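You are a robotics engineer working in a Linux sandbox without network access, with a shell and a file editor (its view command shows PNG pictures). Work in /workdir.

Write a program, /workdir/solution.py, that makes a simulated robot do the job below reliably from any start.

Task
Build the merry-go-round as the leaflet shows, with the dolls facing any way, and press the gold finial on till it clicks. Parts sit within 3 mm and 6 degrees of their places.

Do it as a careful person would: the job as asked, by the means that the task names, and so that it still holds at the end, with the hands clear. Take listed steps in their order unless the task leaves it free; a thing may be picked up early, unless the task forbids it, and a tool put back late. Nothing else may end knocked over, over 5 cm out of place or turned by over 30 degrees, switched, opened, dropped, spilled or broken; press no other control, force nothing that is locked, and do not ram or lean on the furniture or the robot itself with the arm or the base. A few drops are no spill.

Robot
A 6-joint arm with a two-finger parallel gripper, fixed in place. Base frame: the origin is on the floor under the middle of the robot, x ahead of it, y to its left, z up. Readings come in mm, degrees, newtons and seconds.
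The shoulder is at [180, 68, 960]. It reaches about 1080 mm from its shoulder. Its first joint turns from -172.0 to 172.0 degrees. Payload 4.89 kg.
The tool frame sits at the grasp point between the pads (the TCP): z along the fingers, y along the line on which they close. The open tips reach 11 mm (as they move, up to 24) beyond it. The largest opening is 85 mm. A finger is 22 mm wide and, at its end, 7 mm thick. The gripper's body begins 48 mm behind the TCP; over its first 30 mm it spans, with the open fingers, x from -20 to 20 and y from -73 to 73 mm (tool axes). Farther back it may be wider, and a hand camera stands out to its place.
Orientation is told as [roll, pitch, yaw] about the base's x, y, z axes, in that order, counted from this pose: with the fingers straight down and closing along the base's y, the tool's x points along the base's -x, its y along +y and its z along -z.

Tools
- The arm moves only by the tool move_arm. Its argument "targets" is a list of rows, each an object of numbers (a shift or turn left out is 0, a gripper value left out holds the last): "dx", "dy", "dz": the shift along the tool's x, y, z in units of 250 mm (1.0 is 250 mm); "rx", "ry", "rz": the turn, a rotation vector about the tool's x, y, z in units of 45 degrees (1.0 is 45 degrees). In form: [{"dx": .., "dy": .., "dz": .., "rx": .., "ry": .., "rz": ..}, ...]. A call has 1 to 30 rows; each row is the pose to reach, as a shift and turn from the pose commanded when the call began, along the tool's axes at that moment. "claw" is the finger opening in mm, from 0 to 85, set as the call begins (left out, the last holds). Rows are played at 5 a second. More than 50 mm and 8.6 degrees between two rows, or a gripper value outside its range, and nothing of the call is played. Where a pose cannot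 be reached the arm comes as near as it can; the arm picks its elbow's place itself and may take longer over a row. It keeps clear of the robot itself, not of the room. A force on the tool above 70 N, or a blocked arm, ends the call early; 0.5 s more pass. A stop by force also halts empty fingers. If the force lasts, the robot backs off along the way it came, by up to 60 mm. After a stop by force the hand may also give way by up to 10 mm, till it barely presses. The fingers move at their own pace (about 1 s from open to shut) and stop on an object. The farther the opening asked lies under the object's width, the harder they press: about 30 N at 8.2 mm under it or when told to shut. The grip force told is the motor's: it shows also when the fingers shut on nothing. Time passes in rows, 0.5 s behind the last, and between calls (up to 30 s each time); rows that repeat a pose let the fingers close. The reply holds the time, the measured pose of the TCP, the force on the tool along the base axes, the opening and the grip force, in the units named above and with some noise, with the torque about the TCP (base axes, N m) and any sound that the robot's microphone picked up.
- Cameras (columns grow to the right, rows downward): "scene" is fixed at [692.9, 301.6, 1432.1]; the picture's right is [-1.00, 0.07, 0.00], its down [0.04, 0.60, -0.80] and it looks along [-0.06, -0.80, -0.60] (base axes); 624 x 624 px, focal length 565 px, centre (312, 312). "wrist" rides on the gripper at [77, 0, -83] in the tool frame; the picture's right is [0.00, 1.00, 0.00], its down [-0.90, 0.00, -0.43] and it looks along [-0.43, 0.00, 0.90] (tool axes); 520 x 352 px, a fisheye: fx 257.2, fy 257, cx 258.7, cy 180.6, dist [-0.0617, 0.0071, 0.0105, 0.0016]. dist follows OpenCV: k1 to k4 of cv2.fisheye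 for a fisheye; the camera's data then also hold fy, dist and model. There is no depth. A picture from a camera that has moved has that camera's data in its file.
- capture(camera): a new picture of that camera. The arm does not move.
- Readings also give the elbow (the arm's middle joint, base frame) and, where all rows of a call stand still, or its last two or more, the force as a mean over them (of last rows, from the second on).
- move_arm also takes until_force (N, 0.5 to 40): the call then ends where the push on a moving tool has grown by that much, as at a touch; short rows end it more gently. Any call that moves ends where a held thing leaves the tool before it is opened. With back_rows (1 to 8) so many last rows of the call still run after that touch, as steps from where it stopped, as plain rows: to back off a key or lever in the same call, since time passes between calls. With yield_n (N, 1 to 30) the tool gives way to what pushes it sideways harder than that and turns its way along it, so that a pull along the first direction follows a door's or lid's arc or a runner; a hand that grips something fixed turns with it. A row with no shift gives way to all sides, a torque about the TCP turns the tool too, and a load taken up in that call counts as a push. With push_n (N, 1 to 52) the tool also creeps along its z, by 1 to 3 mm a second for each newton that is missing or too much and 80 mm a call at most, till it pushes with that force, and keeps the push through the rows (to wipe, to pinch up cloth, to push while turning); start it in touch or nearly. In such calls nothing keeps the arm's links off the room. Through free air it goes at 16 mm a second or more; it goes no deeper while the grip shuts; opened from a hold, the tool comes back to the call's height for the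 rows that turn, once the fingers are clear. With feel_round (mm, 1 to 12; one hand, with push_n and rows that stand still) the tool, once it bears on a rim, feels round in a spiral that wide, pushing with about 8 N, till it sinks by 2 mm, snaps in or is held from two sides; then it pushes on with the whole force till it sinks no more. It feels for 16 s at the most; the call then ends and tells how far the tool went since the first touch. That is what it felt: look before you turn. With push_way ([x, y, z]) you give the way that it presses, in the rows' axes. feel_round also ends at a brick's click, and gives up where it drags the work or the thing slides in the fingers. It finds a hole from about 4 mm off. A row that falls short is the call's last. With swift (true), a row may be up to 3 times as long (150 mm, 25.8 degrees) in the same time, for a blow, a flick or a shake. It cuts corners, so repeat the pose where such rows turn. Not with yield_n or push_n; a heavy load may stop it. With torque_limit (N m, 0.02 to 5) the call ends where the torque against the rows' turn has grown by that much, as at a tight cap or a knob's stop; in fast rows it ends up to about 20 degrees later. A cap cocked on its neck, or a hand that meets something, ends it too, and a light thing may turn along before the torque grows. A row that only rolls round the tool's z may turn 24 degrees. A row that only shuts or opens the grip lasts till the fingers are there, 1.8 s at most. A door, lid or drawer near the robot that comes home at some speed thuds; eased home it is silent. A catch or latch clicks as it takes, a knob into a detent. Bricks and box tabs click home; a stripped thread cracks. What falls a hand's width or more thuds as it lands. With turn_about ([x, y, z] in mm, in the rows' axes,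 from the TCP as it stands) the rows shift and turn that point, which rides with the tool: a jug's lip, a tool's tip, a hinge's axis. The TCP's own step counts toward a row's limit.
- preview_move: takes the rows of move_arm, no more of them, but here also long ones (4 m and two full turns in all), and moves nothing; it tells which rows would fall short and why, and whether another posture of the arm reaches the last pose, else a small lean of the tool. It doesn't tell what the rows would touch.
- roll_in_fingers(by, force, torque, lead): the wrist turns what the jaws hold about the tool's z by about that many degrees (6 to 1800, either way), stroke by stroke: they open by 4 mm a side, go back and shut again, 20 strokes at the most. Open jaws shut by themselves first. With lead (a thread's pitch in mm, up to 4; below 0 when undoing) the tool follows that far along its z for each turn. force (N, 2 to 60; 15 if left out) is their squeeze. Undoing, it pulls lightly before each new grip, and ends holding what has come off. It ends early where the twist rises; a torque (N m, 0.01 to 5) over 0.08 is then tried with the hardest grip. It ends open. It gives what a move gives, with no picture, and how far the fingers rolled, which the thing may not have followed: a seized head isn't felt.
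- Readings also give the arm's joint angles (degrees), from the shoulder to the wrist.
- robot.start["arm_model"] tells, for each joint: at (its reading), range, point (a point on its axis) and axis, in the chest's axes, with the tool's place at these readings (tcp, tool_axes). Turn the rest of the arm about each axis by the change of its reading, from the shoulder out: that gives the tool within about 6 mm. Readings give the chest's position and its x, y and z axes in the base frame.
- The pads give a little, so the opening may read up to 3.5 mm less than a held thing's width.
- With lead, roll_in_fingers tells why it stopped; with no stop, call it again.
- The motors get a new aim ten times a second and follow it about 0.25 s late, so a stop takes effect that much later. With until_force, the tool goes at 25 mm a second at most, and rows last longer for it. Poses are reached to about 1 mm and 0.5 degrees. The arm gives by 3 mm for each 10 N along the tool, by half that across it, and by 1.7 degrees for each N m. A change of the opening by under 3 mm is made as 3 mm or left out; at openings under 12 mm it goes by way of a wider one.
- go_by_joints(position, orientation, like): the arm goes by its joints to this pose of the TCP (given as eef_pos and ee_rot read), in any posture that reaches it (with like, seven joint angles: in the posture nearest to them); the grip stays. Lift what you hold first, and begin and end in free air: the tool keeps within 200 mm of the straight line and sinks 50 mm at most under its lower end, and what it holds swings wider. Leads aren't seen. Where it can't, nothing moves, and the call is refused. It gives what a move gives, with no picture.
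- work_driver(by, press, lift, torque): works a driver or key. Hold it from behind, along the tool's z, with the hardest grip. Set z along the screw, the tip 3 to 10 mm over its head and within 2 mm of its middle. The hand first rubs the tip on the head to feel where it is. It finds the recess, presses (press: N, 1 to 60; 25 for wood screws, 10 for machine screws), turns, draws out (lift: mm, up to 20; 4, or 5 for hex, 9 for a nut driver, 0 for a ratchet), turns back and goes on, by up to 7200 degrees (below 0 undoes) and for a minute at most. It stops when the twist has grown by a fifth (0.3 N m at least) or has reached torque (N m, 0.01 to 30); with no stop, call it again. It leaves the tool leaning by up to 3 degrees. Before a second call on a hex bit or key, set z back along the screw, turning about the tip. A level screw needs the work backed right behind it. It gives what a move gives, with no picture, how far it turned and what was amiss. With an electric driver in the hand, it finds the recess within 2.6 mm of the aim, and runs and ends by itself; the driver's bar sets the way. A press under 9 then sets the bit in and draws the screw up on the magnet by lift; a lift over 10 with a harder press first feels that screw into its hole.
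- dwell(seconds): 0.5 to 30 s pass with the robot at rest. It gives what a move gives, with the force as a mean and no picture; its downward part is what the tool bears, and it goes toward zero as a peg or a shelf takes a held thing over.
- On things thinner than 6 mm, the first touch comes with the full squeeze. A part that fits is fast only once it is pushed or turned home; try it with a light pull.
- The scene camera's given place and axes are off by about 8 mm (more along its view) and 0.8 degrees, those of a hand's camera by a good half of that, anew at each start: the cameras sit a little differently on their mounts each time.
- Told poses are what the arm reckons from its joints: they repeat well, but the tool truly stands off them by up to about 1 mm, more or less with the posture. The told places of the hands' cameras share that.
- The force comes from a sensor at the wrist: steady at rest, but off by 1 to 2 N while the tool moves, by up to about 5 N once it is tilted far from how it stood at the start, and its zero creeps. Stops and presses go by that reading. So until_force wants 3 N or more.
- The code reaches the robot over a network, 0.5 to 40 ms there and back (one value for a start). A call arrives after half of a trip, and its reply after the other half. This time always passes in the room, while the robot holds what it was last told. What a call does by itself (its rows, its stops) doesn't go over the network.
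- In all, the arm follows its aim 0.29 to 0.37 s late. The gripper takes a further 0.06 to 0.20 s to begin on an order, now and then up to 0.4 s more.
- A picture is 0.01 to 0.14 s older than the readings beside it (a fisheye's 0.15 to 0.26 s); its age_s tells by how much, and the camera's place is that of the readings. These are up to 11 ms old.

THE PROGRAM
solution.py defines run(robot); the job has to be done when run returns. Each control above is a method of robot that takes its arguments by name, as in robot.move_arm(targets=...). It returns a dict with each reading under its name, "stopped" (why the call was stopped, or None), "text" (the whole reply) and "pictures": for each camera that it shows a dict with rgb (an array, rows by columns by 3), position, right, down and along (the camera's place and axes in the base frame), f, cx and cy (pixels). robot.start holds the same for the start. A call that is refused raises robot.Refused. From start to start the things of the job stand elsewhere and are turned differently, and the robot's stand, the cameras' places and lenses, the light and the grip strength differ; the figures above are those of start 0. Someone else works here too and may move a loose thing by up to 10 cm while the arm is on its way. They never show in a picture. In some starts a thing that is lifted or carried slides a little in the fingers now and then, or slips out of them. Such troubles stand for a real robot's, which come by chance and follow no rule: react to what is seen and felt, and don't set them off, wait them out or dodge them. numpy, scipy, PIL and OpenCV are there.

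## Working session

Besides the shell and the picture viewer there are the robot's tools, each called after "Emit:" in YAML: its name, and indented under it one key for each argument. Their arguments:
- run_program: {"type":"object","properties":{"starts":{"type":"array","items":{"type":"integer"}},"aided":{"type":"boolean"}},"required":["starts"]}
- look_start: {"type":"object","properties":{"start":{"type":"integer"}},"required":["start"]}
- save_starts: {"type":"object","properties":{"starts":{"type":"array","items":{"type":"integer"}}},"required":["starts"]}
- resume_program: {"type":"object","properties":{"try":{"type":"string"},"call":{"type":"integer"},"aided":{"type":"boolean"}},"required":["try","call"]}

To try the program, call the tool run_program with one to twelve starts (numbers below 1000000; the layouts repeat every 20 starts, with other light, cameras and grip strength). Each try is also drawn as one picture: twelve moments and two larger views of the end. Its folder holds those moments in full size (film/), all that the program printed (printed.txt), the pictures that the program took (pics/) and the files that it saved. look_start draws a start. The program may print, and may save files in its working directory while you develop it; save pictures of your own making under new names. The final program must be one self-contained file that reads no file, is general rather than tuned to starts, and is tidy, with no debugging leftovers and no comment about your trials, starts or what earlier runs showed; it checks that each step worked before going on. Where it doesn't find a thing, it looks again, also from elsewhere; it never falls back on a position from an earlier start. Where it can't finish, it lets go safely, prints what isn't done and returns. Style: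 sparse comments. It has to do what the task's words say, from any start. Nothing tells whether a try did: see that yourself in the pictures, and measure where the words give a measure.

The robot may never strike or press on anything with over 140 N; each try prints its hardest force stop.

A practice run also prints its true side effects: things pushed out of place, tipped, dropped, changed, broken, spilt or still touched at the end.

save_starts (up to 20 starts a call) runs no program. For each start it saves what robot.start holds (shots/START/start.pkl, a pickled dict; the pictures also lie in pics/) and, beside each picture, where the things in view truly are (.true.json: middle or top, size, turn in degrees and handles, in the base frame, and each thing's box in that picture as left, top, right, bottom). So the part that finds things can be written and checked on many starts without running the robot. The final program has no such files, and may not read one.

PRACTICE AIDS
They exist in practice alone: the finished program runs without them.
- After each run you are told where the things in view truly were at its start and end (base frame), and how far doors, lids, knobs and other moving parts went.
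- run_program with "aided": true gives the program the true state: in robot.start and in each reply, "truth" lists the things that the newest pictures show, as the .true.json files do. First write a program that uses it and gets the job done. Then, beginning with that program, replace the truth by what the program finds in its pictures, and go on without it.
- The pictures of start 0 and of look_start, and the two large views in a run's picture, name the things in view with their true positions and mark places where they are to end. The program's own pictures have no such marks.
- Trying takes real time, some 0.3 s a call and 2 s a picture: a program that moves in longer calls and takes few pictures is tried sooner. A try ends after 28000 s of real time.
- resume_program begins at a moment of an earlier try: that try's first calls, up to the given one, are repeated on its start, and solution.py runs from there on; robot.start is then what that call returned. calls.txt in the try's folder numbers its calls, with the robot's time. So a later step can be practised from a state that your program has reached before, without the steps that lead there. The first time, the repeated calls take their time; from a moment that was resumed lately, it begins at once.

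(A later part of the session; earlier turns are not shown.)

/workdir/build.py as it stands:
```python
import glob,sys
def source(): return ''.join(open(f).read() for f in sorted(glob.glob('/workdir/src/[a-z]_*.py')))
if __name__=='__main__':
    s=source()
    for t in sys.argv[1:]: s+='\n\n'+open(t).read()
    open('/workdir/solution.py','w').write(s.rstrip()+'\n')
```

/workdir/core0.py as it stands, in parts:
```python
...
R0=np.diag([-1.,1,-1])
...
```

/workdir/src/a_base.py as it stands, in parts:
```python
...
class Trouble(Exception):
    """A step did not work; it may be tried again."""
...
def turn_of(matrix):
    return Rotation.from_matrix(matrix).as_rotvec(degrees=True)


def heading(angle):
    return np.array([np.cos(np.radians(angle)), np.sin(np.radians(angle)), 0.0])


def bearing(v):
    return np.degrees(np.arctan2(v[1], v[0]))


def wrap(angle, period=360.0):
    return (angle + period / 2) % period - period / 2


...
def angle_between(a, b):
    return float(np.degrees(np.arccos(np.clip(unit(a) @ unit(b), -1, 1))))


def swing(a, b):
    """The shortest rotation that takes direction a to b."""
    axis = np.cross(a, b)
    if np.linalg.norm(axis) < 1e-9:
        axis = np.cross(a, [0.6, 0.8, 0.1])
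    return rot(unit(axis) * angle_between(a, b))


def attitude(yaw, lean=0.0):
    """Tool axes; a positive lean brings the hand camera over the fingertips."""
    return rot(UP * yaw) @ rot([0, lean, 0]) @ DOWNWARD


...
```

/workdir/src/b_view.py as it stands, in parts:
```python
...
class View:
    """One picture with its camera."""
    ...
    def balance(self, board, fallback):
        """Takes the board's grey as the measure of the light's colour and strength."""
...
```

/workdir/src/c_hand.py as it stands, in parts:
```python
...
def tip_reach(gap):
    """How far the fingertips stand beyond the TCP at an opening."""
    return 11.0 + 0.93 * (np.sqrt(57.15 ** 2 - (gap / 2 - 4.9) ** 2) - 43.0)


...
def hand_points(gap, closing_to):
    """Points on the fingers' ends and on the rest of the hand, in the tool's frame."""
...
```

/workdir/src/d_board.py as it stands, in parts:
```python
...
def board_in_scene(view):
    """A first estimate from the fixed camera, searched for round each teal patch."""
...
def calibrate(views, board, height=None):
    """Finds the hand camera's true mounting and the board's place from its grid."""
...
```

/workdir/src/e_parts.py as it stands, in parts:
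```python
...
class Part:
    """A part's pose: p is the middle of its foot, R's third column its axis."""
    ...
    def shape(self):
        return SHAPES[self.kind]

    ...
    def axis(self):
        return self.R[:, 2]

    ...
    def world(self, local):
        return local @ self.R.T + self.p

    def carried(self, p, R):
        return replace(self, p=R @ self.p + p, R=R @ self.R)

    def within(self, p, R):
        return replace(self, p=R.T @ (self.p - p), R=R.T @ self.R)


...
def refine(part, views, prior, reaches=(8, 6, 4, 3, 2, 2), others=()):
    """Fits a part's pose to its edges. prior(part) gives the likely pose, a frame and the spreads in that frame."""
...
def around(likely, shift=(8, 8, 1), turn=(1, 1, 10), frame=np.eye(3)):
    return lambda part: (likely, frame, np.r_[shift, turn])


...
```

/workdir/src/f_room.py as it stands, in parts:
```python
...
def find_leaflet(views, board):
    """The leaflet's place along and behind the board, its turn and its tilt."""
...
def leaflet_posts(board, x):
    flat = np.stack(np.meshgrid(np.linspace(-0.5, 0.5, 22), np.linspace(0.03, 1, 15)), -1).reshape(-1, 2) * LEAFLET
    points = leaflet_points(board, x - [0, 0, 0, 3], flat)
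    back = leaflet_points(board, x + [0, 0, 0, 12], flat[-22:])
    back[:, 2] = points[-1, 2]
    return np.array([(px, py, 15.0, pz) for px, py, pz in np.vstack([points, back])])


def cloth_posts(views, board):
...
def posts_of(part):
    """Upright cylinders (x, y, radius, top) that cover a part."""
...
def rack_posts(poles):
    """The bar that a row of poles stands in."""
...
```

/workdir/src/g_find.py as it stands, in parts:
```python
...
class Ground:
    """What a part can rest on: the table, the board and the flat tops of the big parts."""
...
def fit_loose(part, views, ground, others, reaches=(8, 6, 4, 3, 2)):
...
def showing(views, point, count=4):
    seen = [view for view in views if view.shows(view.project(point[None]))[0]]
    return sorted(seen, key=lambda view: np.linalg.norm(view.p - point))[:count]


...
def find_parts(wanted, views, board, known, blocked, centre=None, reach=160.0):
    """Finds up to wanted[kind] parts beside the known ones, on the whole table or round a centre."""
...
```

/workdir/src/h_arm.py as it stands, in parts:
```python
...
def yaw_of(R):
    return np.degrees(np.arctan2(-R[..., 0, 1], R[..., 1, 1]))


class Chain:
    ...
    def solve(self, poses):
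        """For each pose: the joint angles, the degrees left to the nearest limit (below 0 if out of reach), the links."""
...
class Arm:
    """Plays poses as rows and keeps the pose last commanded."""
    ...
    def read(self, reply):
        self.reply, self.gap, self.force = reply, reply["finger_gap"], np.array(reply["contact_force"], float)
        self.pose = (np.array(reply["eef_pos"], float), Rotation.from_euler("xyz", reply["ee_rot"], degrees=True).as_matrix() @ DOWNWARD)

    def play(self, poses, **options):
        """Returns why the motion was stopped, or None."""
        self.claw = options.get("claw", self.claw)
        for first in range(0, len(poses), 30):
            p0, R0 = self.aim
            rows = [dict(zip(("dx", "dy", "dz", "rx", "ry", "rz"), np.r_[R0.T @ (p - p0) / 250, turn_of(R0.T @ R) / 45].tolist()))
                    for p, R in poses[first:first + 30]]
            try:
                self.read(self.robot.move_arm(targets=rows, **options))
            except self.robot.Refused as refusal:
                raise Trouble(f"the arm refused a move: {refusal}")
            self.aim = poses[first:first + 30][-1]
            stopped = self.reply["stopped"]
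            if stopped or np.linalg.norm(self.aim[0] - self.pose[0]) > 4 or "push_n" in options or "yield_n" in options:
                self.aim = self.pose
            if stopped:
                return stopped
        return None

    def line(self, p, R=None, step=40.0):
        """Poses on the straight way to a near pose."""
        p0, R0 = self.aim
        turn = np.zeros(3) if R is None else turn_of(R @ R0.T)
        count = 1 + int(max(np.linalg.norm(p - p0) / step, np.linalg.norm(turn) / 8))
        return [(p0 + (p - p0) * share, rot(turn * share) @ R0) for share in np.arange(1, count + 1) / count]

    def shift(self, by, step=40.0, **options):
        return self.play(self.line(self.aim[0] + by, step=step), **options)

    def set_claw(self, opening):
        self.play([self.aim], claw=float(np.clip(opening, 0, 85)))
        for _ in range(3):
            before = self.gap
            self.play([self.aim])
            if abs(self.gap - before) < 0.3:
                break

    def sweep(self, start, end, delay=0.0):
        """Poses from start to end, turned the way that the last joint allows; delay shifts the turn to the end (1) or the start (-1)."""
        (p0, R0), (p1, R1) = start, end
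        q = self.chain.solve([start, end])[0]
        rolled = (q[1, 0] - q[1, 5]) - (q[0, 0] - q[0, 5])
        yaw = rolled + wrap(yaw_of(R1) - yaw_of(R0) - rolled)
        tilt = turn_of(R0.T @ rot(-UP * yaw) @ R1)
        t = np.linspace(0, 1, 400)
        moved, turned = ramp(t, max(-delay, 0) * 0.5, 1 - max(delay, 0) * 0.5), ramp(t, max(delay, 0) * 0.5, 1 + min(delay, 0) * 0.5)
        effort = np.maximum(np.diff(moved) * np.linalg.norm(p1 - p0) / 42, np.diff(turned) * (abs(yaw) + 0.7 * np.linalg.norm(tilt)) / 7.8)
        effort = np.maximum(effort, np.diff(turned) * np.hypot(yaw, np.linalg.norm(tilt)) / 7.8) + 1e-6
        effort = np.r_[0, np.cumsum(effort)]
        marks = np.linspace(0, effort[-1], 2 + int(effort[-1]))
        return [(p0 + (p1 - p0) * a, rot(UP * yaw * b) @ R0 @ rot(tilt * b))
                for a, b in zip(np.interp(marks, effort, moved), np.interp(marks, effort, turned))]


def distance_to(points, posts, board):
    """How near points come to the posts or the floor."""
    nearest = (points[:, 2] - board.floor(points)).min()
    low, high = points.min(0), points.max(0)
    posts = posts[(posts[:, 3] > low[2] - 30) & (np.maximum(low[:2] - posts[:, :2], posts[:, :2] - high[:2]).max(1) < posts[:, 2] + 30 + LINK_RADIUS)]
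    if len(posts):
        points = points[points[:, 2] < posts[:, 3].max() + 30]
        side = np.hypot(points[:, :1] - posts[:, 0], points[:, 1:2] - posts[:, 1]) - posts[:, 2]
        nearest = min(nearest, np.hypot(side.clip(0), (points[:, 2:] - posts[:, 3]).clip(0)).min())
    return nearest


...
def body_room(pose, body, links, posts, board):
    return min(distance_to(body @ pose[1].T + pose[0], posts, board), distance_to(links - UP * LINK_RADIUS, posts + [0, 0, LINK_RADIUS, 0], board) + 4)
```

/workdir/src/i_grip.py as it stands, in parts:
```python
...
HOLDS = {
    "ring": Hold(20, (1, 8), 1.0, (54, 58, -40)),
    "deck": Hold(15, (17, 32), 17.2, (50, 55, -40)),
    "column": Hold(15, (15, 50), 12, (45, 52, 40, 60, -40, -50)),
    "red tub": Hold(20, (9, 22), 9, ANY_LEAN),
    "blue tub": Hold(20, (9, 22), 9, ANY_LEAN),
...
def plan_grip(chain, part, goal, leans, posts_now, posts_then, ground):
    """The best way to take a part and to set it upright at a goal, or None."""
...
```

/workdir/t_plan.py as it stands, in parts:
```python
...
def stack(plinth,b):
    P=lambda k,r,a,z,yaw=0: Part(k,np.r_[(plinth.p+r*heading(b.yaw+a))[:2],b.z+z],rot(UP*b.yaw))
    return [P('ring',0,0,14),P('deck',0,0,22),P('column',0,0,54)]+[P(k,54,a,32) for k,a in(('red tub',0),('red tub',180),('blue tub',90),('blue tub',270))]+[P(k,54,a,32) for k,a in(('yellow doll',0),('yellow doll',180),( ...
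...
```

```bash
cd /workdir
cat > src/j_cell.py <<'E'


# ---------------------------------------------------------------- looking and moving

# Camera places (u, v, height) over the board with the tool's yaw from the board's and its lean.
SURVEY = ((-330, -90, 312, 90, 10), (-170, -60, 332, 0, 30), (0, -130, 342, 90, 0), (0, -20, 330, 90, -15),
          (170, -60, 332, 180, 30), (330, -90, 312, 90, 10), (250, -50, 292, 35, -15))


class Cell:
    """The robot with what it knows of the table."""

    def __init__(self, robot):
        self.robot, self.arm = robot, Arm(robot)
        wrist, (p, R) = View(robot.start["pictures"]["wrist"]), self.arm.pose
        self.camera = (R.T @ (wrist.told_p - p), R.T @ wrist.told_R)
        self.mount, self.grey, self.board = np.zeros(6), np.full(3, 110.0), None
        self.views, self.loose, self.built, self.held = [], [], [], None
        self.fixtures = self.rack = np.zeros((0, 4))

    def look(self):
        picture = self.robot.capture(camera="wrist")["pictures"]["wrist"]
        told = View(picture)
        R = told.told_R @ self.camera[1].T
        view = View(picture, self.mount, (told.told_p - R @ self.camera[0], R), self.arm.gap)
        view.balance(self.board, self.grey)
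        self.grey = view.grey
        if self.held is None:
            self.views = self.views[-14:] + [view]
        return view

    def posts(self, without=None, extra=()):
        parts = [part for part in self.loose + self.built + list(extra) if part is not without]
        return np.vstack([self.fixtures, self.rack] + [posts_of(part) for part in parts])

    def ground(self):
        return Ground(self.board, self.built)

    def camera_pose(self, eye, yaw, lean):
        R = attitude(yaw, lean)
        return eye - R @ self.camera[0], R

    def route(self, pose, opening):
        """Legs up, across and down to a pose, as low as keeps clear of everything."""
        start, posts = self.arm.aim, self.posts()
        fingers, body = hand_points(round(opening), round(min(opening, self.arm.gap)))
        cloud = np.vstack([fingers[::3], body[::2]] + ([self.held.world(skin)[::2] for skin in self.held.shape.skins] if self.held else []))
        for level in min(start[0][2], pose[0][2]) + np.arange(0, 400, 18):
            ends = [(np.r_[p[:2], max(p[2], level)], R) for p, R in (start, pose)]
            for delay in (0, 1, -1):
                across = self.arm.sweep(*ends, delay)
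                _, spare, links = self.arm.chain.solve(across)
                if spare[1:].min() > -0.5:
                    needed = 6.0 if len(across) < 3 else 11.0
                    if all(body_room(step, cloud, link, posts, self.board) > needed for step, link in zip(across, links)):
                        return ends[0][0], across[1:]
                    if level < self.board.z + 200:
                        break
        raise Trouble("no free way to the next pose")

    def travel(self, pose, claw=None):
        arm = self.arm
        options = {} if claw is None else {"claw": claw}
        top, across = self.route(pose, max(arm.gap, claw or 0))
        if top[2] > arm.aim[0][2] + 0.5:
            self.check(arm.play(arm.line(top, step=35)))
        if across[-1][0][2] > pose[0][2] + 0.5:
            self.check(arm.play(across, **options))
            across, options = arm.line(*pose, step=30), {}
        self.check(arm.play(across + [pose], **options))

    def check(self, stopped):
        if stopped:
            raise Trouble(f"a move was stopped: {stopped}")

    def touch_board(self, spot):
        """The board's height as the shut fingertips feel it."""
        arm = self.arm
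        self.travel((spot + UP * (tip_reach(0) + 14), attitude(self.board.yaw + 90)), claw=0)
        arm.set_claw(0)
        if not arm.shift(-22 * UP, step=1.5, until_force=4):
            raise Trouble("the board was not felt")
        height = arm.pose[0][2] - tip_reach(0)
        arm.shift(40 * UP)
        return height

    def free_spots(self, radius, near):
        """Places on the board with this much room round them, the nearest first."""
        u, v = np.meshgrid(np.arange(-380.0, 381, 10), np.arange(-130.0, 111, 10))
        spots, posts = self.board.world(np.stack([u, v, 0 * u], -1).reshape(-1, 3)), self.posts()
        room = (np.linalg.norm(spots[:, None, :2] - posts[:, :2], axis=-1) - posts[:, 2]).min(1)
        order = np.argsort(np.linalg.norm(spots - near, axis=1) + 30 * (radius - room).clip(0))
        return spots[order]

    def survey(self):
        scene = View(self.robot.start["pictures"]["scene"])
        self.board = board_in_scene(scene)
        arm = self.arm
        self.check(arm.shift(UP * max(self.board.z + 330 - arm.aim[0][2], 0), claw=85))
        for u, v, height, yaw, lean in SURVEY:
            pose = self.camera_pose(self.board.world([u, v, height]), self.board.yaw + yaw, lean)
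            self.check(arm.play(arm.sweep(arm.aim, pose)[1:] + [pose]))
            self.look()
        self.mount, self.board, _, _ = calibrate(self.views, self.board)
        for view in self.views + [scene]:
            view.balance(self.board, self.grey)
        self.fixtures = np.vstack([leaflet_posts(self.board, find_leaflet(self.views + [scene], self.board)[0]), cloth_posts(self.views, self.board)])
        self.loose = find_parts(KIT, self.views, self.board, [], self.fixtures)
        self.rack = rack_posts([part for part in self.loose if part.kind == "pole"])
        height = self.touch_board(self.free_spots(45, self.board.world([0, -100, 0]))[0])
        say("board", self.board.x, "felt", height)
        self.mount, self.board, _, _ = calibrate(self.views, self.board, height)
        say("mount", self.mount)
        self.loose = [fit_loose(part, showing(self.views, part.middle), Ground(self.board), self.loose) for part in self.loose]
        self.built = [part for part in self.loose if part.kind == "plinth"]
        self.loose = [part for part in self.loose if part.kind != "plinth"]
E
cat > rec.py <<'E'
import pickle as _pickle, traceback as _tb, time as _time, re as _re
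np.set_printoptions(precision=2, suppress=True, linewidth=200)
_LOG = []
_OUT = open("trace.txt", "w")
def say(*a):
    print(*[round(float(x), 2) if isinstance(x, (float, np.floating)) else x for x in a], file=_OUT, flush=True)
class _Rec:
    def __init__(s, robot):
        s._r = robot; s.Refused = robot.Refused; s.start = robot.start; s.n = 0; s.truth = robot.start.get("truth")
        _LOG.append(("start", {}, s._pack(robot.start)))
    def _pack(s, r):
        r = dict(r)
        r["pictures"] = {k: dict(v, rgb=cv2.imencode(".png", np.asarray(v["rgb"]))[1]) for k, v in (r.get("pictures") or {}).items()}
        return r
    def __getattr__(s, name):
        def call(**k):
            s.n += 1
            try: r = getattr(s._r, name)(**k)
            except s.Refused as e:
                _LOG.append((name, k, str(e))); say(f"  #{s.n} {name} REFUSED", e); raise
            _LOG.append((name, k, s._pack(r)))
            if r.get("truth") is not None: s.truth = r["truth"]
            if name == "capture": say(f"  #{s.n} capture")
            else:
                extra = [l for l in r["text"].split("\n") if l.split(":")[0] not in ("time","eef_pos","ee_rot","contact_force","torque","finger_gap","gripper_force","joint angles","elbow","chest position","chest axes","joints allow a turn about the tool's z of","truth")]
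                say(f"  #{s.n} t{r['time']} n{len(k.get('targets', []))}", {a: b for a, b in k.items() if a != "targets"} or "", r["eef_pos"], r["ee_rot"], "F", r["contact_force"], "g", r["finger_gap"], r["gripper_force"], r["stopped"] or "", extra or "", {a: b for a, b in r.items() if a not in s.start and a != "truth" and not a.startswith("joints allow")} or "")
            return r
        return call
_run = run
def run(robot):
    r = _Rec(robot)
    try: _run(r)
    except Exception:
        say(_tb.format_exc()); print(_tb.format_exc()[-600:])
    finally:
        _pickle.dump(_LOG, open("replies.pkl", "wb"))
E
cat > x1.py <<'E'
def brief(p, b):
    return f"{p.kind} {p.stance} p{p.p.round(1)} tilt{angle_between(p.axis, UP):.1f} yaw{bearing(p.R[:,0]):.1f} s{p.score:.2f}"

def fit_held(cell, view, held, spread=(1.5, 0.15, 0.7), tilt=1.0):
    p, R = view.tool
    likely = held.carried(p, R)
    frame = np.array([np.cross(R[:, 1], likely.axis), R[:, 1], likely.axis]).T
    return refine(likely, [view], around(likely, spread, (0.3, tilt, 5), frame), (6, 4, 3, 2, 2)).within(p, R)

def hb(h):
    return f"foot{h.p.round(2)} lean{np.degrees(np.arctan2(h.axis[0], -h.axis[2])):.1f} ay{np.degrees(h.axis[1]):.1f} s{h.score:.2f}"

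def take(cell, kind, goal):
    arm = cell.arm
    part = [p for p in cell.loose if p.kind == kind][0]
    plan = lambda: plan_grip(arm.chain, part, goal, HOLDS[kind].leans, cell.posts(), cell.posts(part, [goal]), cell.ground())
    grip = plan()
    for _ in range(2):
        rise = max(posts_of(part)[:, 3].max() + 30 - (grip.pick[0][2] - 24), 30)
        cell.travel((grip.pick[0] + UP * rise, grip.pick[1]), claw=85)
        view = cell.look()
        new = fit_loose(part, showing(cell.views, part.middle), cell.ground(), cell.loose + cell.built)
        one = fit_loose(part, [view], cell.ground(), cell.loose + cell.built)
        say("old", brief(part, 0), "\nnew", brief(new, 0), "\none", brief(one, 0))
        cell.loose[cell.loose.index(part)] = part = new
        was, grip = grip, plan()
        if angle_between(was.pick[1][:, 1], grip.pick[1][:, 1]) < 25: break
    cell.travel((grip.pick[0] + UP * (rise - 12), grip.pick[1]), claw=grip.opening)
    st = arm.play(arm.line(*grip.pick, step=5) + [grip.pick], until_force=8)
    arm.set_claw(2 * HOLDS[kind].radius - 9)
    cell.loose.remove(part)
    cell.held = replace(grip.held, sunk=0)
    say("planned", hb(grip.held), "err", arm.pose[0] - grip.pick[0])
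    h = fit_held(cell, cell.look(), cell.held); say("gripped", hb(h))
    arm.shift(UP * 30, step=8)
    return grip

def insert(cell, grip, goal, entry, bottom):
    arm = cell.arm
    hover = (grip.place[0] + UP * (entry + 14 - goal.p[2]), grip.place[1])
    cell.travel(hover)
    view = cell.look()
    h = fit_held(cell, view, cell.held); say("hover", hb(h), "| loose", hb(fit_held(cell, view, cell.held, (5, .15, 5), 6)))
    cell.held = h
    R = swing(hover[1] @ h.axis, UP) @ hover[1]
    at = lambda z: (np.r_[goal.p[:2], z] - R @ h.p, R)
    arm.play(arm.line(*at(entry + 9))); arm.play(arm.line(*at(entry + 4), step=3) + [at(entry + 4)])
    foot = lambda: h.carried(*arm.pose).p
    bias = (foot() - goal.p) * [1, 1, 0]; say("bias", bias)
    for z in (entry - 14, bottom):
        if z < bottom: continue
        st = arm.play(arm.line(at(z)[0] - bias, R, step=2.5 if z == entry - 14 or entry - bottom < 20 else 5), until_force=5)
        say("foot", foot() - goal.p, "height", foot()[2] - cell.board.z, "F", arm.force, st)
        if st and foot()[2] > bottom + 12 or st and foot()[2] > entry - 2:
            cell.look()
            arm.play([arm.aim] * 3, push_n=8, feel_round=3, push_way=(R.T @ -UP).tolist())
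            say("felt", foot() - goal.p, "height", foot()[2] - cell.board.z, "F", arm.force)
    h2 = fit_held(cell, cell.look(), cell.held); say("down", hb(h2))
    seated = h2.carried(*arm.pose)
    arm.set_claw(2 * HOLDS[goal.kind].radius + 7)
    cell.held = None
    arm.shift(UP * (cell.board.z + 215 - arm.aim[0][2]) if entry > cell.board.z + 150 else 60 * UP, step=15)
    arm.play([arm.aim] * 3, claw=85)
    return seated

def run(robot):
    cell = Cell(robot); arm = cell.arm
    cell.survey(); b = cell.board
    for p in cell.loose + cell.built: say(brief(p, b))
    plinth = cell.built[0]
    tip = plinth.at(AXLE_TOP)
    vs = []
    for yaw, lean in ((-45, 0), (45, 0), (45, 54), (135, 54), (-135, 54), (-45, -40)):
        cell.travel((tip + UP * 40, attitude(yaw, lean)), claw=85); vs.append(cell.look())
    plinth = cell.built[0] = refine(plinth, vs, around(plinth, (5, 5, 1), (.3, .3, 1))); say(brief(plinth, b), plinth.at(AXLE_TOP))
    z = PLINTH_TOP
    for kind in ("ring", "deck", "column"):
        goal = Part(kind, np.r_[plinth.at(AXLE_TOP)[:2], b.z + z], rot(UP * b.yaw))
        say("=====", kind)
        grip = take(cell, kind, goal)
        seated = insert(cell, grip, goal, b.z + AXLE_TOP, goal.p[2] - 4)
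        cell.built.append(replace(goal, p=np.r_[goal.p[:2], seated.p[2]]))
        z = seated.p[2] - b.z + goal.shape.height
        v = cell.look()
    for yaw, lean in ((-45, 20), (45, 20), (-135, 20)):
        cell.travel(cell.camera_pose(tip + UP * 130 - heading(yaw) * 30, yaw, lean)); cell.look()
E
python3 build.py x1.py rec.py && python3 -c "import solution"
```

```text
(no output)
```

Emit:
run_program:
  starts: [0]
  aided: true

```text
start 0: the program ran to its end; ended at 63 s after 27 calls; force stops 0; side effects: none; picture: runs/006_start0/film.png
truly, at the start (base frame, mm): bearing ring middle [490.0, -858.0, 752.0], turned 162.0 degrees; round deck middle [841.0, -354.0, 764.0], turned -135.0 degrees; striped centre column middle [273.0, -746.0, 768.0], turned -176.0 degrees; red tub middle [691.0, -210.0, 759.0], turned 145.0 degrees; yellow peg doll middle [389.0, -621.0, 776.0], turned -158.0 degrees; canopy pole middle [902.0, -195.0, 790.0], turned -135.0 degrees; blue tub middle [774.0, -188.0, 759.0], turned -135.0 degrees; green peg doll middle [471.0, -495.0, 776.0], turned -152.0 degrees; canopy pole middle [933.0, -226.0, 790.0], turned -135.0 degrees; red tub middle [742.0, -267.0, 759.0], turned 126.0 degrees; yellow peg doll middle [458.0, -567.0, 776.0], turned -150.0 degrees; canopy pole middle [965.0, -258.0, 790.0], turned -135.0 degrees; blue tub middle [527.0, -433.0, 759.0], turned -92.0 degrees; green peg doll middle [417.0, -771.0, 776.0], turned -27.0 degrees; canopy pole middle [997.0, -290.0, 790.0], turned -135.0 degrees; striped canopy middle [513.0, -682.0, 773.0], turned -135.0 degrees
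truly, at the end (base frame, mm): bearing ring middle [490.0, -858.0, 752.0], turned 162.0 degrees; round deck middle [841.0, -354.0, 764.0], turned -135.0 degrees; striped centre column middle [273.0, -746.0, 768.0], turned -176.0 degrees; red tub middle [691.0, -210.0, 759.0], turned 145.0 degrees; yellow peg doll middle [389.0, -621.0, 776.0], turned -158.0 degrees; canopy pole middle [902.0, -195.0, 790.0], turned -135.0 degrees; blue tub middle [774.0, -188.0, 759.0], turned -135.0 degrees; green peg doll middle [471.0, -495.0, 776.0], turned -152.0 degrees; canopy pole middle [933.0, -226.0, 790.0], turned -135.0 degrees; red tub middle [742.0, -267.0, 759.0], turned 126.0 degrees; yellow peg doll middle [458.0, -567.0, 776.0], turned -150.0 degrees; canopy pole middle [965.0, -258.0, 790.0], turned -135.0 degrees; blue tub middle [527.0, -433.0, 759.0], turned -92.0 degrees; green peg doll middle [417.0, -771.0, 776.0], turned -27.0 degrees; canopy pole middle [997.0, -290.0, 790.0], turned -135.0 degrees; striped canopy middle [513.0, -682.0, 773.0], turned -135.0 degrees
ceback (most recent call last):
  File "solution.py", line 1357, in run
    try: _run(r)
         ~~~~^^^
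  File "solution.py", line 1311, in run
    cell.travel((tip + UP * 40, attitude(yaw, lean)), claw=85); vs.append(cell.look())
    ~~~~~~~~~~~^^^^^^^^^^^^^^^^^^^^^^^^^^^^^^^^^^^^^^^^^^^^^^^
  File "solution.py", line 1183, in travel
    top, across = self.route(pose, max(arm.gap, claw or 0))
                  ~~~~~~~~~~^^^^^^^^^^^^^^^^^^^^^^^^^^^^^^^
  File "solution.py", line 1178, in route
    raise Trouble("no free way to the next pose")
<run_path>.Trouble: no free way to the next pose
```

```bash
cd /workdir && cut -c1-260 runs/006_start0/trace.txt | head -60
```

```text
  #1 t2.1 n1 {'claw': 85} [354.7, -246.4, 1091.2] [-0.1, 0.0, 0.0] F [-0.1, 0.2, 0.1] g 85.1 0.1  ['mean force: [0.03, -0.06, 0.01]'] {'mean force': [0.03, -0.06, 0.01]}
  #2 t5.4 n13  [839.6, -229.8, 973.9] [-0.1, 10.1, -44.2] F [-1.0, -0.1, 0.3] g 85.1 0.0   
  #3 capture
  #4 t9.1 n15  [686.3, -339.9, 979.5] [0.1, 30.0, -134.4] F [-0.1, -1.2, 0.1] g 85.1 0.1   
  #5 capture
  #6 t13.0 n16  [591.3, -449.3, 1016.7] [-0.2, 0.0, -44.3] F [-0.1, 0.3, 0.2] g 85.1 0.0   
  #7 capture
  #8 t14.8 n5  [683.1, -538.8, 1027.6] [0.2, -15.0, -44.4] F [1.4, -0.2, -0.6] g 85.1 0.0   
  #9 capture
  #10 t18.9 n17  [485.6, -546.8, 978.8] [0.1, 30.0, 45.8] F [0.5, 0.9, -0.5] g 85.1 0.2   
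  #11 capture
  #12 t22.6 n15  [378.4, -702.2, 974.4] [0.0, 10.2, -44.4] F [-1.0, 0.1, 0.3] g 85.1 0.1   
  #13 capture
  #14 t25.5 n11  [403.3, -724.1, 989.1] [0.0, -14.9, -99.4] F [0.9, 0.1, -0.8] g 85.1 0.1   
  #15 capture
  #16 t43.3 n11 {'claw': 0} [581.9, -392.5, 803.6] [-0.2, 0.2, -45.4] F [0.0, 0.5, -0.3] g 0.0 24.4   
  #17 t44.3 n2  [582.0, -392.7, 785.5] [0.0, 0.3, -45.4] F [-0.1, -0.2, 0.0] g 0.0 24.1   
  #18 t45.2 n1 {'claw': 0.0} [582.0, -392.7, 785.6] [0.0, 0.2, -45.4] F [-0.1, 0.1, 0.0] g 0.0 24.4  ['mean force: [-0.1, -0.13, -0.05]'] {'mean force': [-0.1, -0.13, -0.05]}
  #19 t46.0 n1  [582.0, -392.7, 785.6] [0.0, 0.3, -45.4] F [0.0, 0.0, 0.3] g 0.0 24.5  ['mean force: [-0.1, -0.13, -0.06]'] {'mean force': [-0.1, -0.13, -0.06]}
  #20 t48.8 n15 {'until_force': 4} [582.1, -392.5, 772.3] [0.0, 0.3, -45.4] F [0.2, -0.2, 0.4] g 0.0 20.3 stopped in row 11: the force on the tool changed by as much as was asked; the commanded pose now lies on the row's line, as far along as the tool got ["st
  #21 t49.9 n2  [581.9, -392.5, 812.2] [0.0, 0.2, -45.4] F [0.0, 0.3, -0.2] g 0.0 24.1   
board [ 638.71 -477.86  747.74 -135.14] felt 748.34
mount [ 3.63 -3.41 -1.1  -0.74  0.47 -0.34]
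deck upright p[ 840.3 -354.4  748. ] tilt0.3 yaw-44.8 s0.81
canopy upright p[ 510.9 -682.4  748.7] tilt0.3 yaw-15.5 s0.80
blue tub upright p[ 773.7 -188.3  748.3] tilt0.2 yaw0.0 s0.85
red tub upright p[ 690.2 -210.6  748.5] tilt0.1 yaw-0.0 s0.83
blue tub upright p[ 526.6 -433.3  748.8] tilt0.2 yaw0.0 s0.80
red tub upright p[ 740.9 -267.3  748.5] tilt0.1 yaw0.0 s0.81
green doll upright p[ 415.4 -770.8  748.8] tilt1.0 yaw0.0 s0.74
green doll upright p[ 470.  -495.2  749.1] tilt0.3 yaw-0.0 s0.72
collar upright p[ 379.2 -742.6  748.3] tilt0.1 yaw0.0 s0.72
yellow doll upright p[ 387.7 -621.1  748.3] tilt0.5 yaw0.0 s0.79
column upright p[ 272.3 -745.8  740.6] tilt0.3 yaw0.0 s0.78
finial lying p[ 332.7 -682.3  764.8] tilt94.8 yaw-66.9 s0.69
yellow doll upright p[ 456.8 -567.9  749.1] tilt0.6 yaw0.0 s0.72
ring upright p[ 487.9 -857.1  748.3] tilt0.4 yaw-0.0 s0.77
pole upright p[ 996.4 -291.8  747.7] tilt0.3 yaw-0.0 s0.72
pole upright p[ 966.7 -259.1  747.1] tilt0.8 yaw-0.0 s0.71
pole upright p[ 933.3 -227.1  747.5] tilt0.5 yaw-0.0 s0.71
pole upright p[ 901.6 -194.7  747.5] tilt0.8 yaw-0.0 s0.67
plinth upright p[ 670.7 -510.   747.9] tilt0.2 yaw-0.0 s0.75
  #22 t57.0 n7 {'claw': 85} [671.2, -508.7, 966.2] [0.0, 0.1, -45.1] F [0.3, 0.0, -0.3] g 85.1 0.1   
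  #23 capture
  #24 t60.3 n13 {'claw': 85} [671.1, -509.7, 966.3] [0.0, 0.0, 45.1] F [-0.1, 0.0, -0.4] g 85.1 0.0   
  #25 capture
  #26 t62.7 n8 {'claw': 85} [671.1, -509.4, 966.3] [-0.6, 54.0, 44.8] F [1.3, 1.7, -0.9] g 85.1 0.1   
  #27 capture
Traceback (most recent call last):
  File "solution.py", line 1357, in run
    try: _run(r)
         ~~~~^^^
  File "solution.py", line 1311, in run
    cell.travel((tip + UP * 40, attitude(yaw, lean)), claw=85); vs.append(cell.look())
    ~~~~~~~~~~~^^^^^^^^^^^^^^^^^^^^^^^^^^^^^^^^^^^^^^^^^^^^^^^
  File "solution.py", line 1183, in travel
    top, across = self.route(pose, max(arm.gap, claw or 0))
                  ~~~~~~~~~~^^^^^^^^^^^^^^^^^^^^^^^^^^^^^^^
  File "solution.py", line 1178, in route
    raise Trouble("no free way to the next pose")
```

```bash
cd /workdir && grep '#20' runs/006_start0/trace.txt; sed -i 's/((-45, 0), (45, 0), (45, 54), (135, 54), (-135, 54), (-45, -40))/((-45, 0), (45, 54), (90, 54), (-135, 54), (-45, -40))/' x1.py && python3 build.py x1.py rec.py
```

```text
  #20 t48.8 n15 {'until_force': 4} [582.1, -392.5, 772.3] [0.0, 0.3, -45.4] F [0.2, -0.2, 0.4] g 0.0 20.3 stopped in row 11: the force on the tool changed by as much as was asked; the commanded pose now lies on the row's line, as far along as the tool got ["stopped in row 11: the force on the tool changed by as much as was asked; the commanded pose now lies on the row's line, as far along as the tool got"] {'stopped in row 11': "the force on the tool changed by as much as was asked; the commanded pose now lies on the row's line, as far along as the tool got"}
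```

Emit:
run_program:
  starts: [0]
  aided: true

```text
start 0: the program ran to its end; ended at 57 s after 23 calls; force stops 0; side effects: none; picture: runs/007_start0/film.png
truly, at the start (base frame, mm): bearing ring middle [490.0, -858.0, 752.0], turned 162.0 degrees; round deck middle [841.0, -354.0, 764.0], turned -135.0 degrees; striped centre column middle [273.0, -746.0, 768.0], turned -176.0 degrees; red tub middle [691.0, -210.0, 759.0], turned 145.0 degrees; yellow peg doll middle [389.0, -621.0, 776.0], turned -158.0 degrees; canopy pole middle [902.0, -195.0, 790.0], turned -135.0 degrees; blue tub middle [774.0, -188.0, 759.0], turned -135.0 degrees; green peg doll middle [471.0, -495.0, 776.0], turned -152.0 degrees; canopy pole middle [933.0, -226.0, 790.0], turned -135.0 degrees; red tub middle [742.0, -267.0, 759.0], turned 126.0 degrees; yellow peg doll middle [458.0, -567.0, 776.0], turned -150.0 degrees; canopy pole middle [965.0, -258.0, 790.0], turned -135.0 degrees; blue tub middle [527.0, -433.0, 759.0], turned -92.0 degrees; green peg doll middle [417.0, -771.0, 776.0], turned -27.0 degrees; canopy pole middle [997.0, -290.0, 790.0], turned -135.0 degrees; striped canopy middle [513.0, -682.0, 773.0], turned -135.0 degrees
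truly, at the end (base frame, mm): bearing ring middle [490.0, -858.0, 752.0], turned 162.0 degrees; round deck middle [841.0, -354.0, 764.0], turned -135.0 degrees; striped centre column middle [273.0, -746.0, 768.0], turned -176.0 degrees; red tub middle [691.0, -210.0, 759.0], turned 145.0 degrees; yellow peg doll middle [389.0, -621.0, 776.0], turned -158.0 degrees; canopy pole middle [902.0, -195.0, 790.0], turned -135.0 degrees; blue tub middle [774.0, -188.0, 759.0], turned -135.0 degrees; green peg doll middle [471.0, -495.0, 776.0], turned -152.0 degrees; canopy pole middle [933.0, -226.0, 790.0], turned -135.0 degrees; red tub middle [742.0, -267.0, 759.0], turned 126.0 degrees; yellow peg doll middle [458.0, -567.0, 776.0], turned -150.0 degrees; canopy pole middle [965.0, -258.0, 790.0], turned -135.0 degrees; blue tub middle [527.0, -433.0, 759.0], turned -92.0 degrees; green peg doll middle [417.0, -771.0, 776.0], turned -27.0 degrees; canopy pole middle [997.0, -290.0, 790.0], turned -135.0 degrees; striped canopy middle [513.0, -682.0, 773.0], turned -135.0 degrees
ceback (most recent call last):
  File "solution.py", line 1357, in run
    try: _run(r)
         ~~~~^^^
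  File "solution.py", line 1311, in run
    cell.travel((tip + UP * 40, attitude(yaw, lean)), claw=85); vs.append(cell.look())
    ~~~~~~~~~~~^^^^^^^^^^^^^^^^^^^^^^^^^^^^^^^^^^^^^^^^^^^^^^^
  File "solution.py", line 1183, in travel
    top, across = self.route(pose, max(arm.gap, claw or 0))
                  ~~~~~~~~~~^^^^^^^^^^^^^^^^^^^^^^^^^^^^^^^
  File "solution.py", line 1178, in route
    raise Trouble("no free way to the next pose")
<run_path>.Trouble: no free way to the next pose
```

```bash
cd /workdir && cat > replay.py <<'E'
"""replay.py RUN [tails..] : runs the current source on a try's recorded replies (then dry: moves succeed, pictures blank)."""
import sys,pickle,build,os
import numpy as np, cv2
from scipy.spatial.transform import Rotation as Ro
np.set_printoptions(precision=2,suppress=True,linewidth=200)
class End(BaseException): pass
def unpack(r):
    r=dict(r); r['pictures']={k:dict(v,rgb=cv2.imdecode(v['rgb'],1)) for k,v in (r.get('pictures') or {}).items()}; return r
class Replay:
    class Refused(Exception): pass
    def __init__(s,run,upto=None,warn=True):
        s.log=pickle.load(open(f'/workdir/runs/{run}/replies.pkl','rb')); s.start=unpack(s.log[0][2]); s.n=0; s.upto=upto or len(s.log)-1; s.truth=s.start.get('truth'); s.warn=warn
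    def __getattr__(s,name):
        def call(**k):
            s.n+=1
            if s.n>s.upto: raise End('end of record at %d %s'%(s.n,name))
            nm,kk,r=s.log[s.n]
            if nm!=name: raise End(f'diverged at {s.n}: {name} vs {nm}')
            if name=='move_arm' and s.warn:
                a,b=k['targets'][-1],kk['targets'][-1]; d=max(abs(a[x]-b[x]) for x in a)
                if d>0.02: print('  (call',s.n,'differs by',round(d,3),')')
            if isinstance(r,str): raise s.Refused(r)
            if r.get('truth'): s.truth=r['truth']
            return unpack(r)
        return call
def load(*tails,quiet=False):
    g={'__name__':'sol'}
    g['say']=(lambda *a:None) if quiet else (lambda *a:print(*[round(float(x),2) if isinstance(x,(float,np.floating)) else x for x in a]))
    src=build.source()+''.join('\n\n'+open(t).read() for t in tails)
    open('/tmp/sol.py','w').write(src); exec(compile(src,'/tmp/sol.py','exec'),g); return g
def frames(e):
    tb=e.__traceback__; out={}
    while tb: out[tb.tb_frame.f_code.co_name]=tb.tb_frame.f_locals; tb=tb.tb_next
    return out
def upto(run,n=None,*tails,quiet=True):
    g=load(*tails,quiet=quiet); r=Replay(run,n,not quiet)
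    try: g['run'](r)
    except BaseException as e:
        print('ended:',repr(e)); return g,frames(e),r
    return g,{},r
if __name__=='__main__':
    g=load(*sys.argv[2:])
    try: g['run'](Replay(sys.argv[1]))
    except End as e: print(e)
E
python3 - <<'E'
s=open('rec.py').read()
s=s.replace('''{a: b for a, b in r.items() if a not in s.start and a != "truth" and not a.startswith("joints allow")} or "")''','''"")''')
s=s.replace('''"truth")]''','''"truth","mean force") and not l.startswith("stopped")]''')
s=s.replace('''r["stopped"] or "",''','''(r["stopped"] or "").replace("the force on the tool changed by as much as was asked; the commanded pose now lies on the row's line, as far along as the tool got","TOUCH"), "MF%s" % r["mean force"] if "mean force" in r else "",''')
open('rec.py','w').write(s)
E
cat > /tmp/a.py <<'E'
from replay import *
g,fr,r=upto('007_start0',None,'x1.py'); globals().update({k:v for k,v in g.items() if k!='__name__'})
L=fr['route']; c=L['self']
ac=c.arm.sweep(L['start'],L['pose']); q,sp,li=c.arm.chain.solve(ac); print(np.c_[q,sp])
E
PYTHONPATH=. python3 /tmp/a.py
```

```text
Traceback (most recent call last):
  File "/tmp/a.py", line 1, in <module>
    from replay import *
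  File "/workdir/replay.py", line 3, in <module>
    import numpy as np, cv2
ModuleNotFoundError: No module named 'cv2'
```

```bash
cd /workdir && echo $PYTHONPATH; cat > py <<'E'
#!/bin/bash
cd /workdir; PYTHONPATH=/workdir:$PYTHONPATH OMP_NUM_THREADS=1 OPENBLAS_NUM_THREADS=1 python3 "$@"
E
chmod +x py; ./py /tmp/a.py
```

```text
ended: Trouble('no free way to the next pose')
[[-49.48  44.3   53.91  98.21  90.    -4.49  43.91]
 [-49.32  46.55  49.18  92.58  90.53  -9.61  39.18]
 [-48.99  49.05  44.05  86.94  91.59 -14.5   34.05]
 [-48.51  51.8   38.55  81.35  93.15 -19.16  28.55]
 [-47.9   54.79  32.68  75.83  95.15 -23.56  22.68]
 [-47.17  58.02  26.41  70.41  97.54 -27.73  16.41]
 [-46.34  61.57  19.58  65.   100.27 -31.66   9.58]
 [-45.43  65.73  11.56  59.31 103.32 -35.39   1.56]
 [-44.46  72.09   4.    51.44 106.62 -38.95  -1.  ]
 [-43.43  68.99   4.54  52.8  110.16 -42.37  -1.  ]
 [-42.38  76.42   4.    45.64 113.9  -45.73  -1.  ]
 [-41.31  71.66   4.    51.18 117.81 -49.03  -1.  ]
 [-40.24  69.7    7.52  55.08 121.86 -52.39  -2.48]
 [-39.19  65.46  17.44  61.17 126.02 -55.89   7.44]
 [-38.18  62.22  25.42  66.89 130.26 -59.64  15.42]
 [-37.22  59.3   32.93  73.16 134.54 -63.78  22.93]
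 [-36.33  56.59  40.24  80.35 138.79 -68.54  21.21]
 [-35.53  54.15  47.41  88.81 142.94 -74.19  17.06]]
```

```bash
cd /workdir && python3 - <<'E'
s=open('src/h_arm.py').read()
a=s.index("    def sweep("); b=s.index("def distance_to")
s=s[:a]+'''    def sweep(self, start, end, level=False):
        """Poses from start to end, turned the way that the last joint allows.

        With level, the lean turns along with the yaw, which keeps a held part level; without, the wrist goes straighter.
        """
        (p0, R0), (p1, R1) = start, end
        q = self.chain.solve([start, end])[0]
        leans = [turn_of(swing(-UP, R[:, 2])) for R in (R0, R1)]
        yaws = [yaw_of(rot(-lean) @ R) for lean, R in zip(leans, (R0, R1))]
        rolled = (q[1, 0] - q[1, 5]) - (q[0, 0] - q[0, 5])
        yaw = rolled + wrap(yaws[1] - yaws[0] - rolled)
        change = rot(-UP * yaw * level) @ leans[1] - leans[0]
        count = 1 + int(max(np.linalg.norm(p1 - p0) / 42, np.hypot(yaw, np.linalg.norm(change)) / 7.5))
        while True:
            poses = [(p0 + (p1 - p0) * t, rot(rot(UP * yaw * t * level) @ (leans[0] + change * t)) @ attitude(yaws[0] + yaw * t))
                     for t in np.linspace(0, 1, count + 1)]
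            if max(np.linalg.norm(turn_of(a[1].T @ b[1])) for a, b in zip(poses, poses[1:])) < 8.2:
                return poses
            count += 1


'''+s[b:]
open('src/h_arm.py','w').write(s)
s=open('src/j_cell.py').read()
a=s.index("        for level in min("); b=s.index('        raise Trouble("no free way')
s=s[:a]+'''        for height in min(start[0][2], pose[0][2]) + np.arange(0, 400, 18):
            ends = [(np.r_[p[:2], max(p[2], height)], R) for p, R in (start, pose)]
            for level in (True, False) if self.held else (False,):
                across = self.arm.sweep(*ends, level)
                _, spare, links = self.arm.chain.solve(across)
                needed = 6.0 if len(across) < 3 else 11.0
                if spare[1:].min() > -0.9 and all(body_room(step, cloud, link, posts, self.board) > needed for step, link in zip(across, links)):
                    return ends[0][0], across[1:]
'''+s[b:]
open('src/j_cell.py','w').write(s)
E
cat > dry.py <<'E'
"""dry.py RUN N tails: replay N calls, then let every move succeed (pictures repeat): finds crashes and planning dead ends."""
from replay import *
class Dry(Replay):
    def __getattr__(s,name):
        rec=Replay.__getattr__(s,name)
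        def call(**k):
            if s.n<s.upto:
                r=rec(**k)
                if name=='capture': s.pic=r
                else: s.last=r; s.p=np.array(r['eef_pos']); s.R=Ro.from_euler('xyz',r['ee_rot'],degrees=True).as_matrix()@np.diag([-1.,1,-1])
                return r
            if name=='capture': return s.pic
            if name=='move_arm':
                prev=np.zeros(6)
                for t in k['targets']:
                    x=np.array([t[a] for a in('dx','dy','dz','rx','ry','rz')])*[250,250,250,45,45,45]
                    assert np.linalg.norm(x[:3]-prev[:3])<=50 and (Ro.from_rotvec(x[3:],degrees=True)*Ro.from_rotvec(prev[3:],degrees=True).inv()).magnitude()<np.radians(8.6),'row too long'; prev=x
                s.p=s.p+s.R@x[:3]; s.R=s.R@Ro.from_rotvec(x[3:],degrees=True).as_matrix()
            s.last=dict(s.last,eef_pos=s.p.tolist(),ee_rot=Ro.from_matrix(s.R@np.diag([-1.,1,-1])).as_euler('xyz',degrees=True).tolist(),stopped=None,finger_gap=k.get('claw',s.last['finger_gap']))
            return s.last
        return call
g=load(*sys.argv[3:]); g['run'](Dry(sys.argv[1],int(sys.argv[2]),False))
E
./py dry.py 007_start0 21 x1.py 2>&1 | tail -32 | cut -c1-200
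```

```text
one deck upright p[ 840.7 -354.6  747.8] tilt0.4 yaw-89.9 s0.00
planned foot[-26.07  -0.    31.88] lean55.0 ay-0.0 s0.81 err [ 0.3 -0.1 -0.4]
gripped foot[-27.41   0.15  30.73] lean55.0 ay-0.2 s0.06
hover foot[-27.41   0.15  30.73] lean55.0 ay-0.2 s0.06 | loose foot[-31.85  -0.16  37.7 ] lean53.0 ay0.2 s0.08
bias [ 0.3 -0.1  0. ]
foot [  0.     0.   146.23] height 163.6 F [ 0.1 -0.4 -0.2] None
foot [ 0.   0.  -4.4] height 12.97 F [ 0.1 -0.4 -0.2] None
down foot[-29.19   0.26  30.04] lean53.5 ay-0.5 s0.07
===== column
old column upright p[ 272.7 -746.5  741.1] tilt0.2 yaw-0.2 s0.78 
new column upright p[ 272.9 -746.6  741.2] tilt0.1 yaw-0.2 s0.79 
one column upright p[ 271.8 -747.2  740.3] tilt0.1 yaw-0.2 s0.73
planned foot[-22.98   0.    28.8 ] lean45.0 ay0.0 s0.79 err [ 0.3 -0.1 -0.4]
gripped foot[-22.54  -0.    29.24] lean45.2 ay-0.0 s0.05
hover foot[-22.54  -0.    29.24] lean45.2 ay-0.0 s0.05 | loose foot[-30.74  -0.01  34.01] lean47.4 ay0.0 s0.06
bias [ 0.3 -0.1  0. ]
foot [  0.    0.  119.7] height 163.6 F [ 0.1 -0.4 -0.2] None
foot [ 0.   0.  -4.4] height 39.5 F [ 0.1 -0.4 -0.2] None
down foot[-22.52  -0.    29.25] lean45.2 ay-0.0 s0.05
Traceback (most recent call last):
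  File "/workdir/dry.py", line 22, in <module>
    g=load(*sys.argv[3:]); g['run'](Dry(sys.argv[1],int(sys.argv[2]),False))
                           ~~~~~~~~^^^^^^^^^^^^^^^^^^^^^^^^^^^^^^^^^^^^^^^^^
  File "/tmp/sol.py", line 1324, in run
    cell.travel(cell.camera_pose(tip + UP * 130 - heading(yaw) * 30, yaw, lean)); cell.look()
    ~~~~~~~~~~~^^^^^^^^^^^^^^^^^^^^^^^^^^^^^^^^^^^^^^^^^^^^^^^^^^^^^^^^^^^^^^^^^
  File "/tmp/sol.py", line 1184, in travel
    top, across = self.route(pose, max(arm.gap, claw or 0))
                  ~~~~~~~~~~^^^^^^^^^^^^^^^^^^^^^^^^^^^^^^^
  File "/tmp/sol.py", line 1179, in route
    raise Trouble("no free way to the next pose")
sol.Trouble: no free way to the next pose
```

```bash
cd /workdir && python3 - <<'E'
s=open('x1.py').read()
s=s.replace("((-45, 20), (45, 20), (-135, 20))","((-45, 0), (45, 15), (-135, 15))").replace("tip + UP * 130 - heading(yaw) * 30","tip + UP * 150 - heading(yaw) * 60")
open('x1.py','w').write(s)
E
./py dry.py 007_start0 21 x1.py 2>&1 | tail -2 | cut -c1-200; python3 build.py x1.py rec.py
```

```text
foot [ 0.   0.  -4.4] height 39.5 F [ 0.1 -0.4 -0.2] None
down foot[-22.52  -0.    29.25] lean45.2 ay-0.0 s0.05
```

Emit:
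run_program:
  starts: [0]
  aided: true

```text
start 0: the program ran to its end; ended at 201 s after 103 calls; force stops 0; side effects: none; picture: runs/008_start0/film.png
truly, at the start (base frame, mm): bearing ring middle [490.0, -858.0, 752.0], turned 162.0 degrees; round deck middle [841.0, -354.0, 764.0], turned -135.0 degrees; striped centre column middle [273.0, -746.0, 768.0], turned -176.0 degrees; red tub middle [691.0, -210.0, 759.0], turned 145.0 degrees; yellow peg doll middle [389.0, -621.0, 776.0], turned -158.0 degrees; canopy pole middle [902.0, -195.0, 790.0], turned -135.0 degrees; blue tub middle [774.0, -188.0, 759.0], turned -135.0 degrees; green peg doll middle [471.0, -495.0, 776.0], turned -152.0 degrees; canopy pole middle [933.0, -226.0, 790.0], turned -135.0 degrees; red tub middle [742.0, -267.0, 759.0], turned 126.0 degrees; yellow peg doll middle [458.0, -567.0, 776.0], turned -150.0 degrees; canopy pole middle [965.0, -258.0, 790.0], turned -135.0 degrees; blue tub middle [527.0, -433.0, 759.0], turned -92.0 degrees; green peg doll middle [417.0, -771.0, 776.0], turned -27.0 degrees; canopy pole middle [997.0, -290.0, 790.0], turned -135.0 degrees; striped canopy middle [513.0, -682.0, 773.0], turned -135.0 degrees
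truly, at the end (base frame, mm): round deck middle [671.0, -509.0, 790.0], turned -135.0 degrees; striped centre column middle [671.0, -509.0, 834.0], turned -139.0 degrees; red tub middle [691.0, -210.0, 759.0], turned 145.0 degrees; yellow peg doll middle [389.0, -621.0, 776.0], turned -158.0 degrees; canopy pole middle [902.0, -195.0, 790.0], turned -135.0 degrees; blue tub middle [774.0, -188.0, 759.0], turned -135.0 degrees; green peg doll middle [471.0, -495.0, 776.0], turned -152.0 degrees; canopy pole middle [933.0, -226.0, 790.0], turned -135.0 degrees; red tub middle [742.0, -267.0, 759.0], turned 126.0 degrees; yellow peg doll middle [458.0, -567.0, 776.0], turned -150.0 degrees; canopy pole middle [965.0, -258.0, 790.0], turned -135.0 degrees; blue tub middle [527.0, -433.0, 759.0], turned -92.0 degrees; green peg doll middle [417.0, -771.0, 776.0], turned -27.0 degrees; canopy pole middle [997.0, -290.0, 790.0], turned -135.0 degrees; striped canopy middle [513.0, -682.0, 773.0], turned -135.0 degrees; blue collar middle [380.0, -743.0, 753.0], turned 113.0 degrees
```

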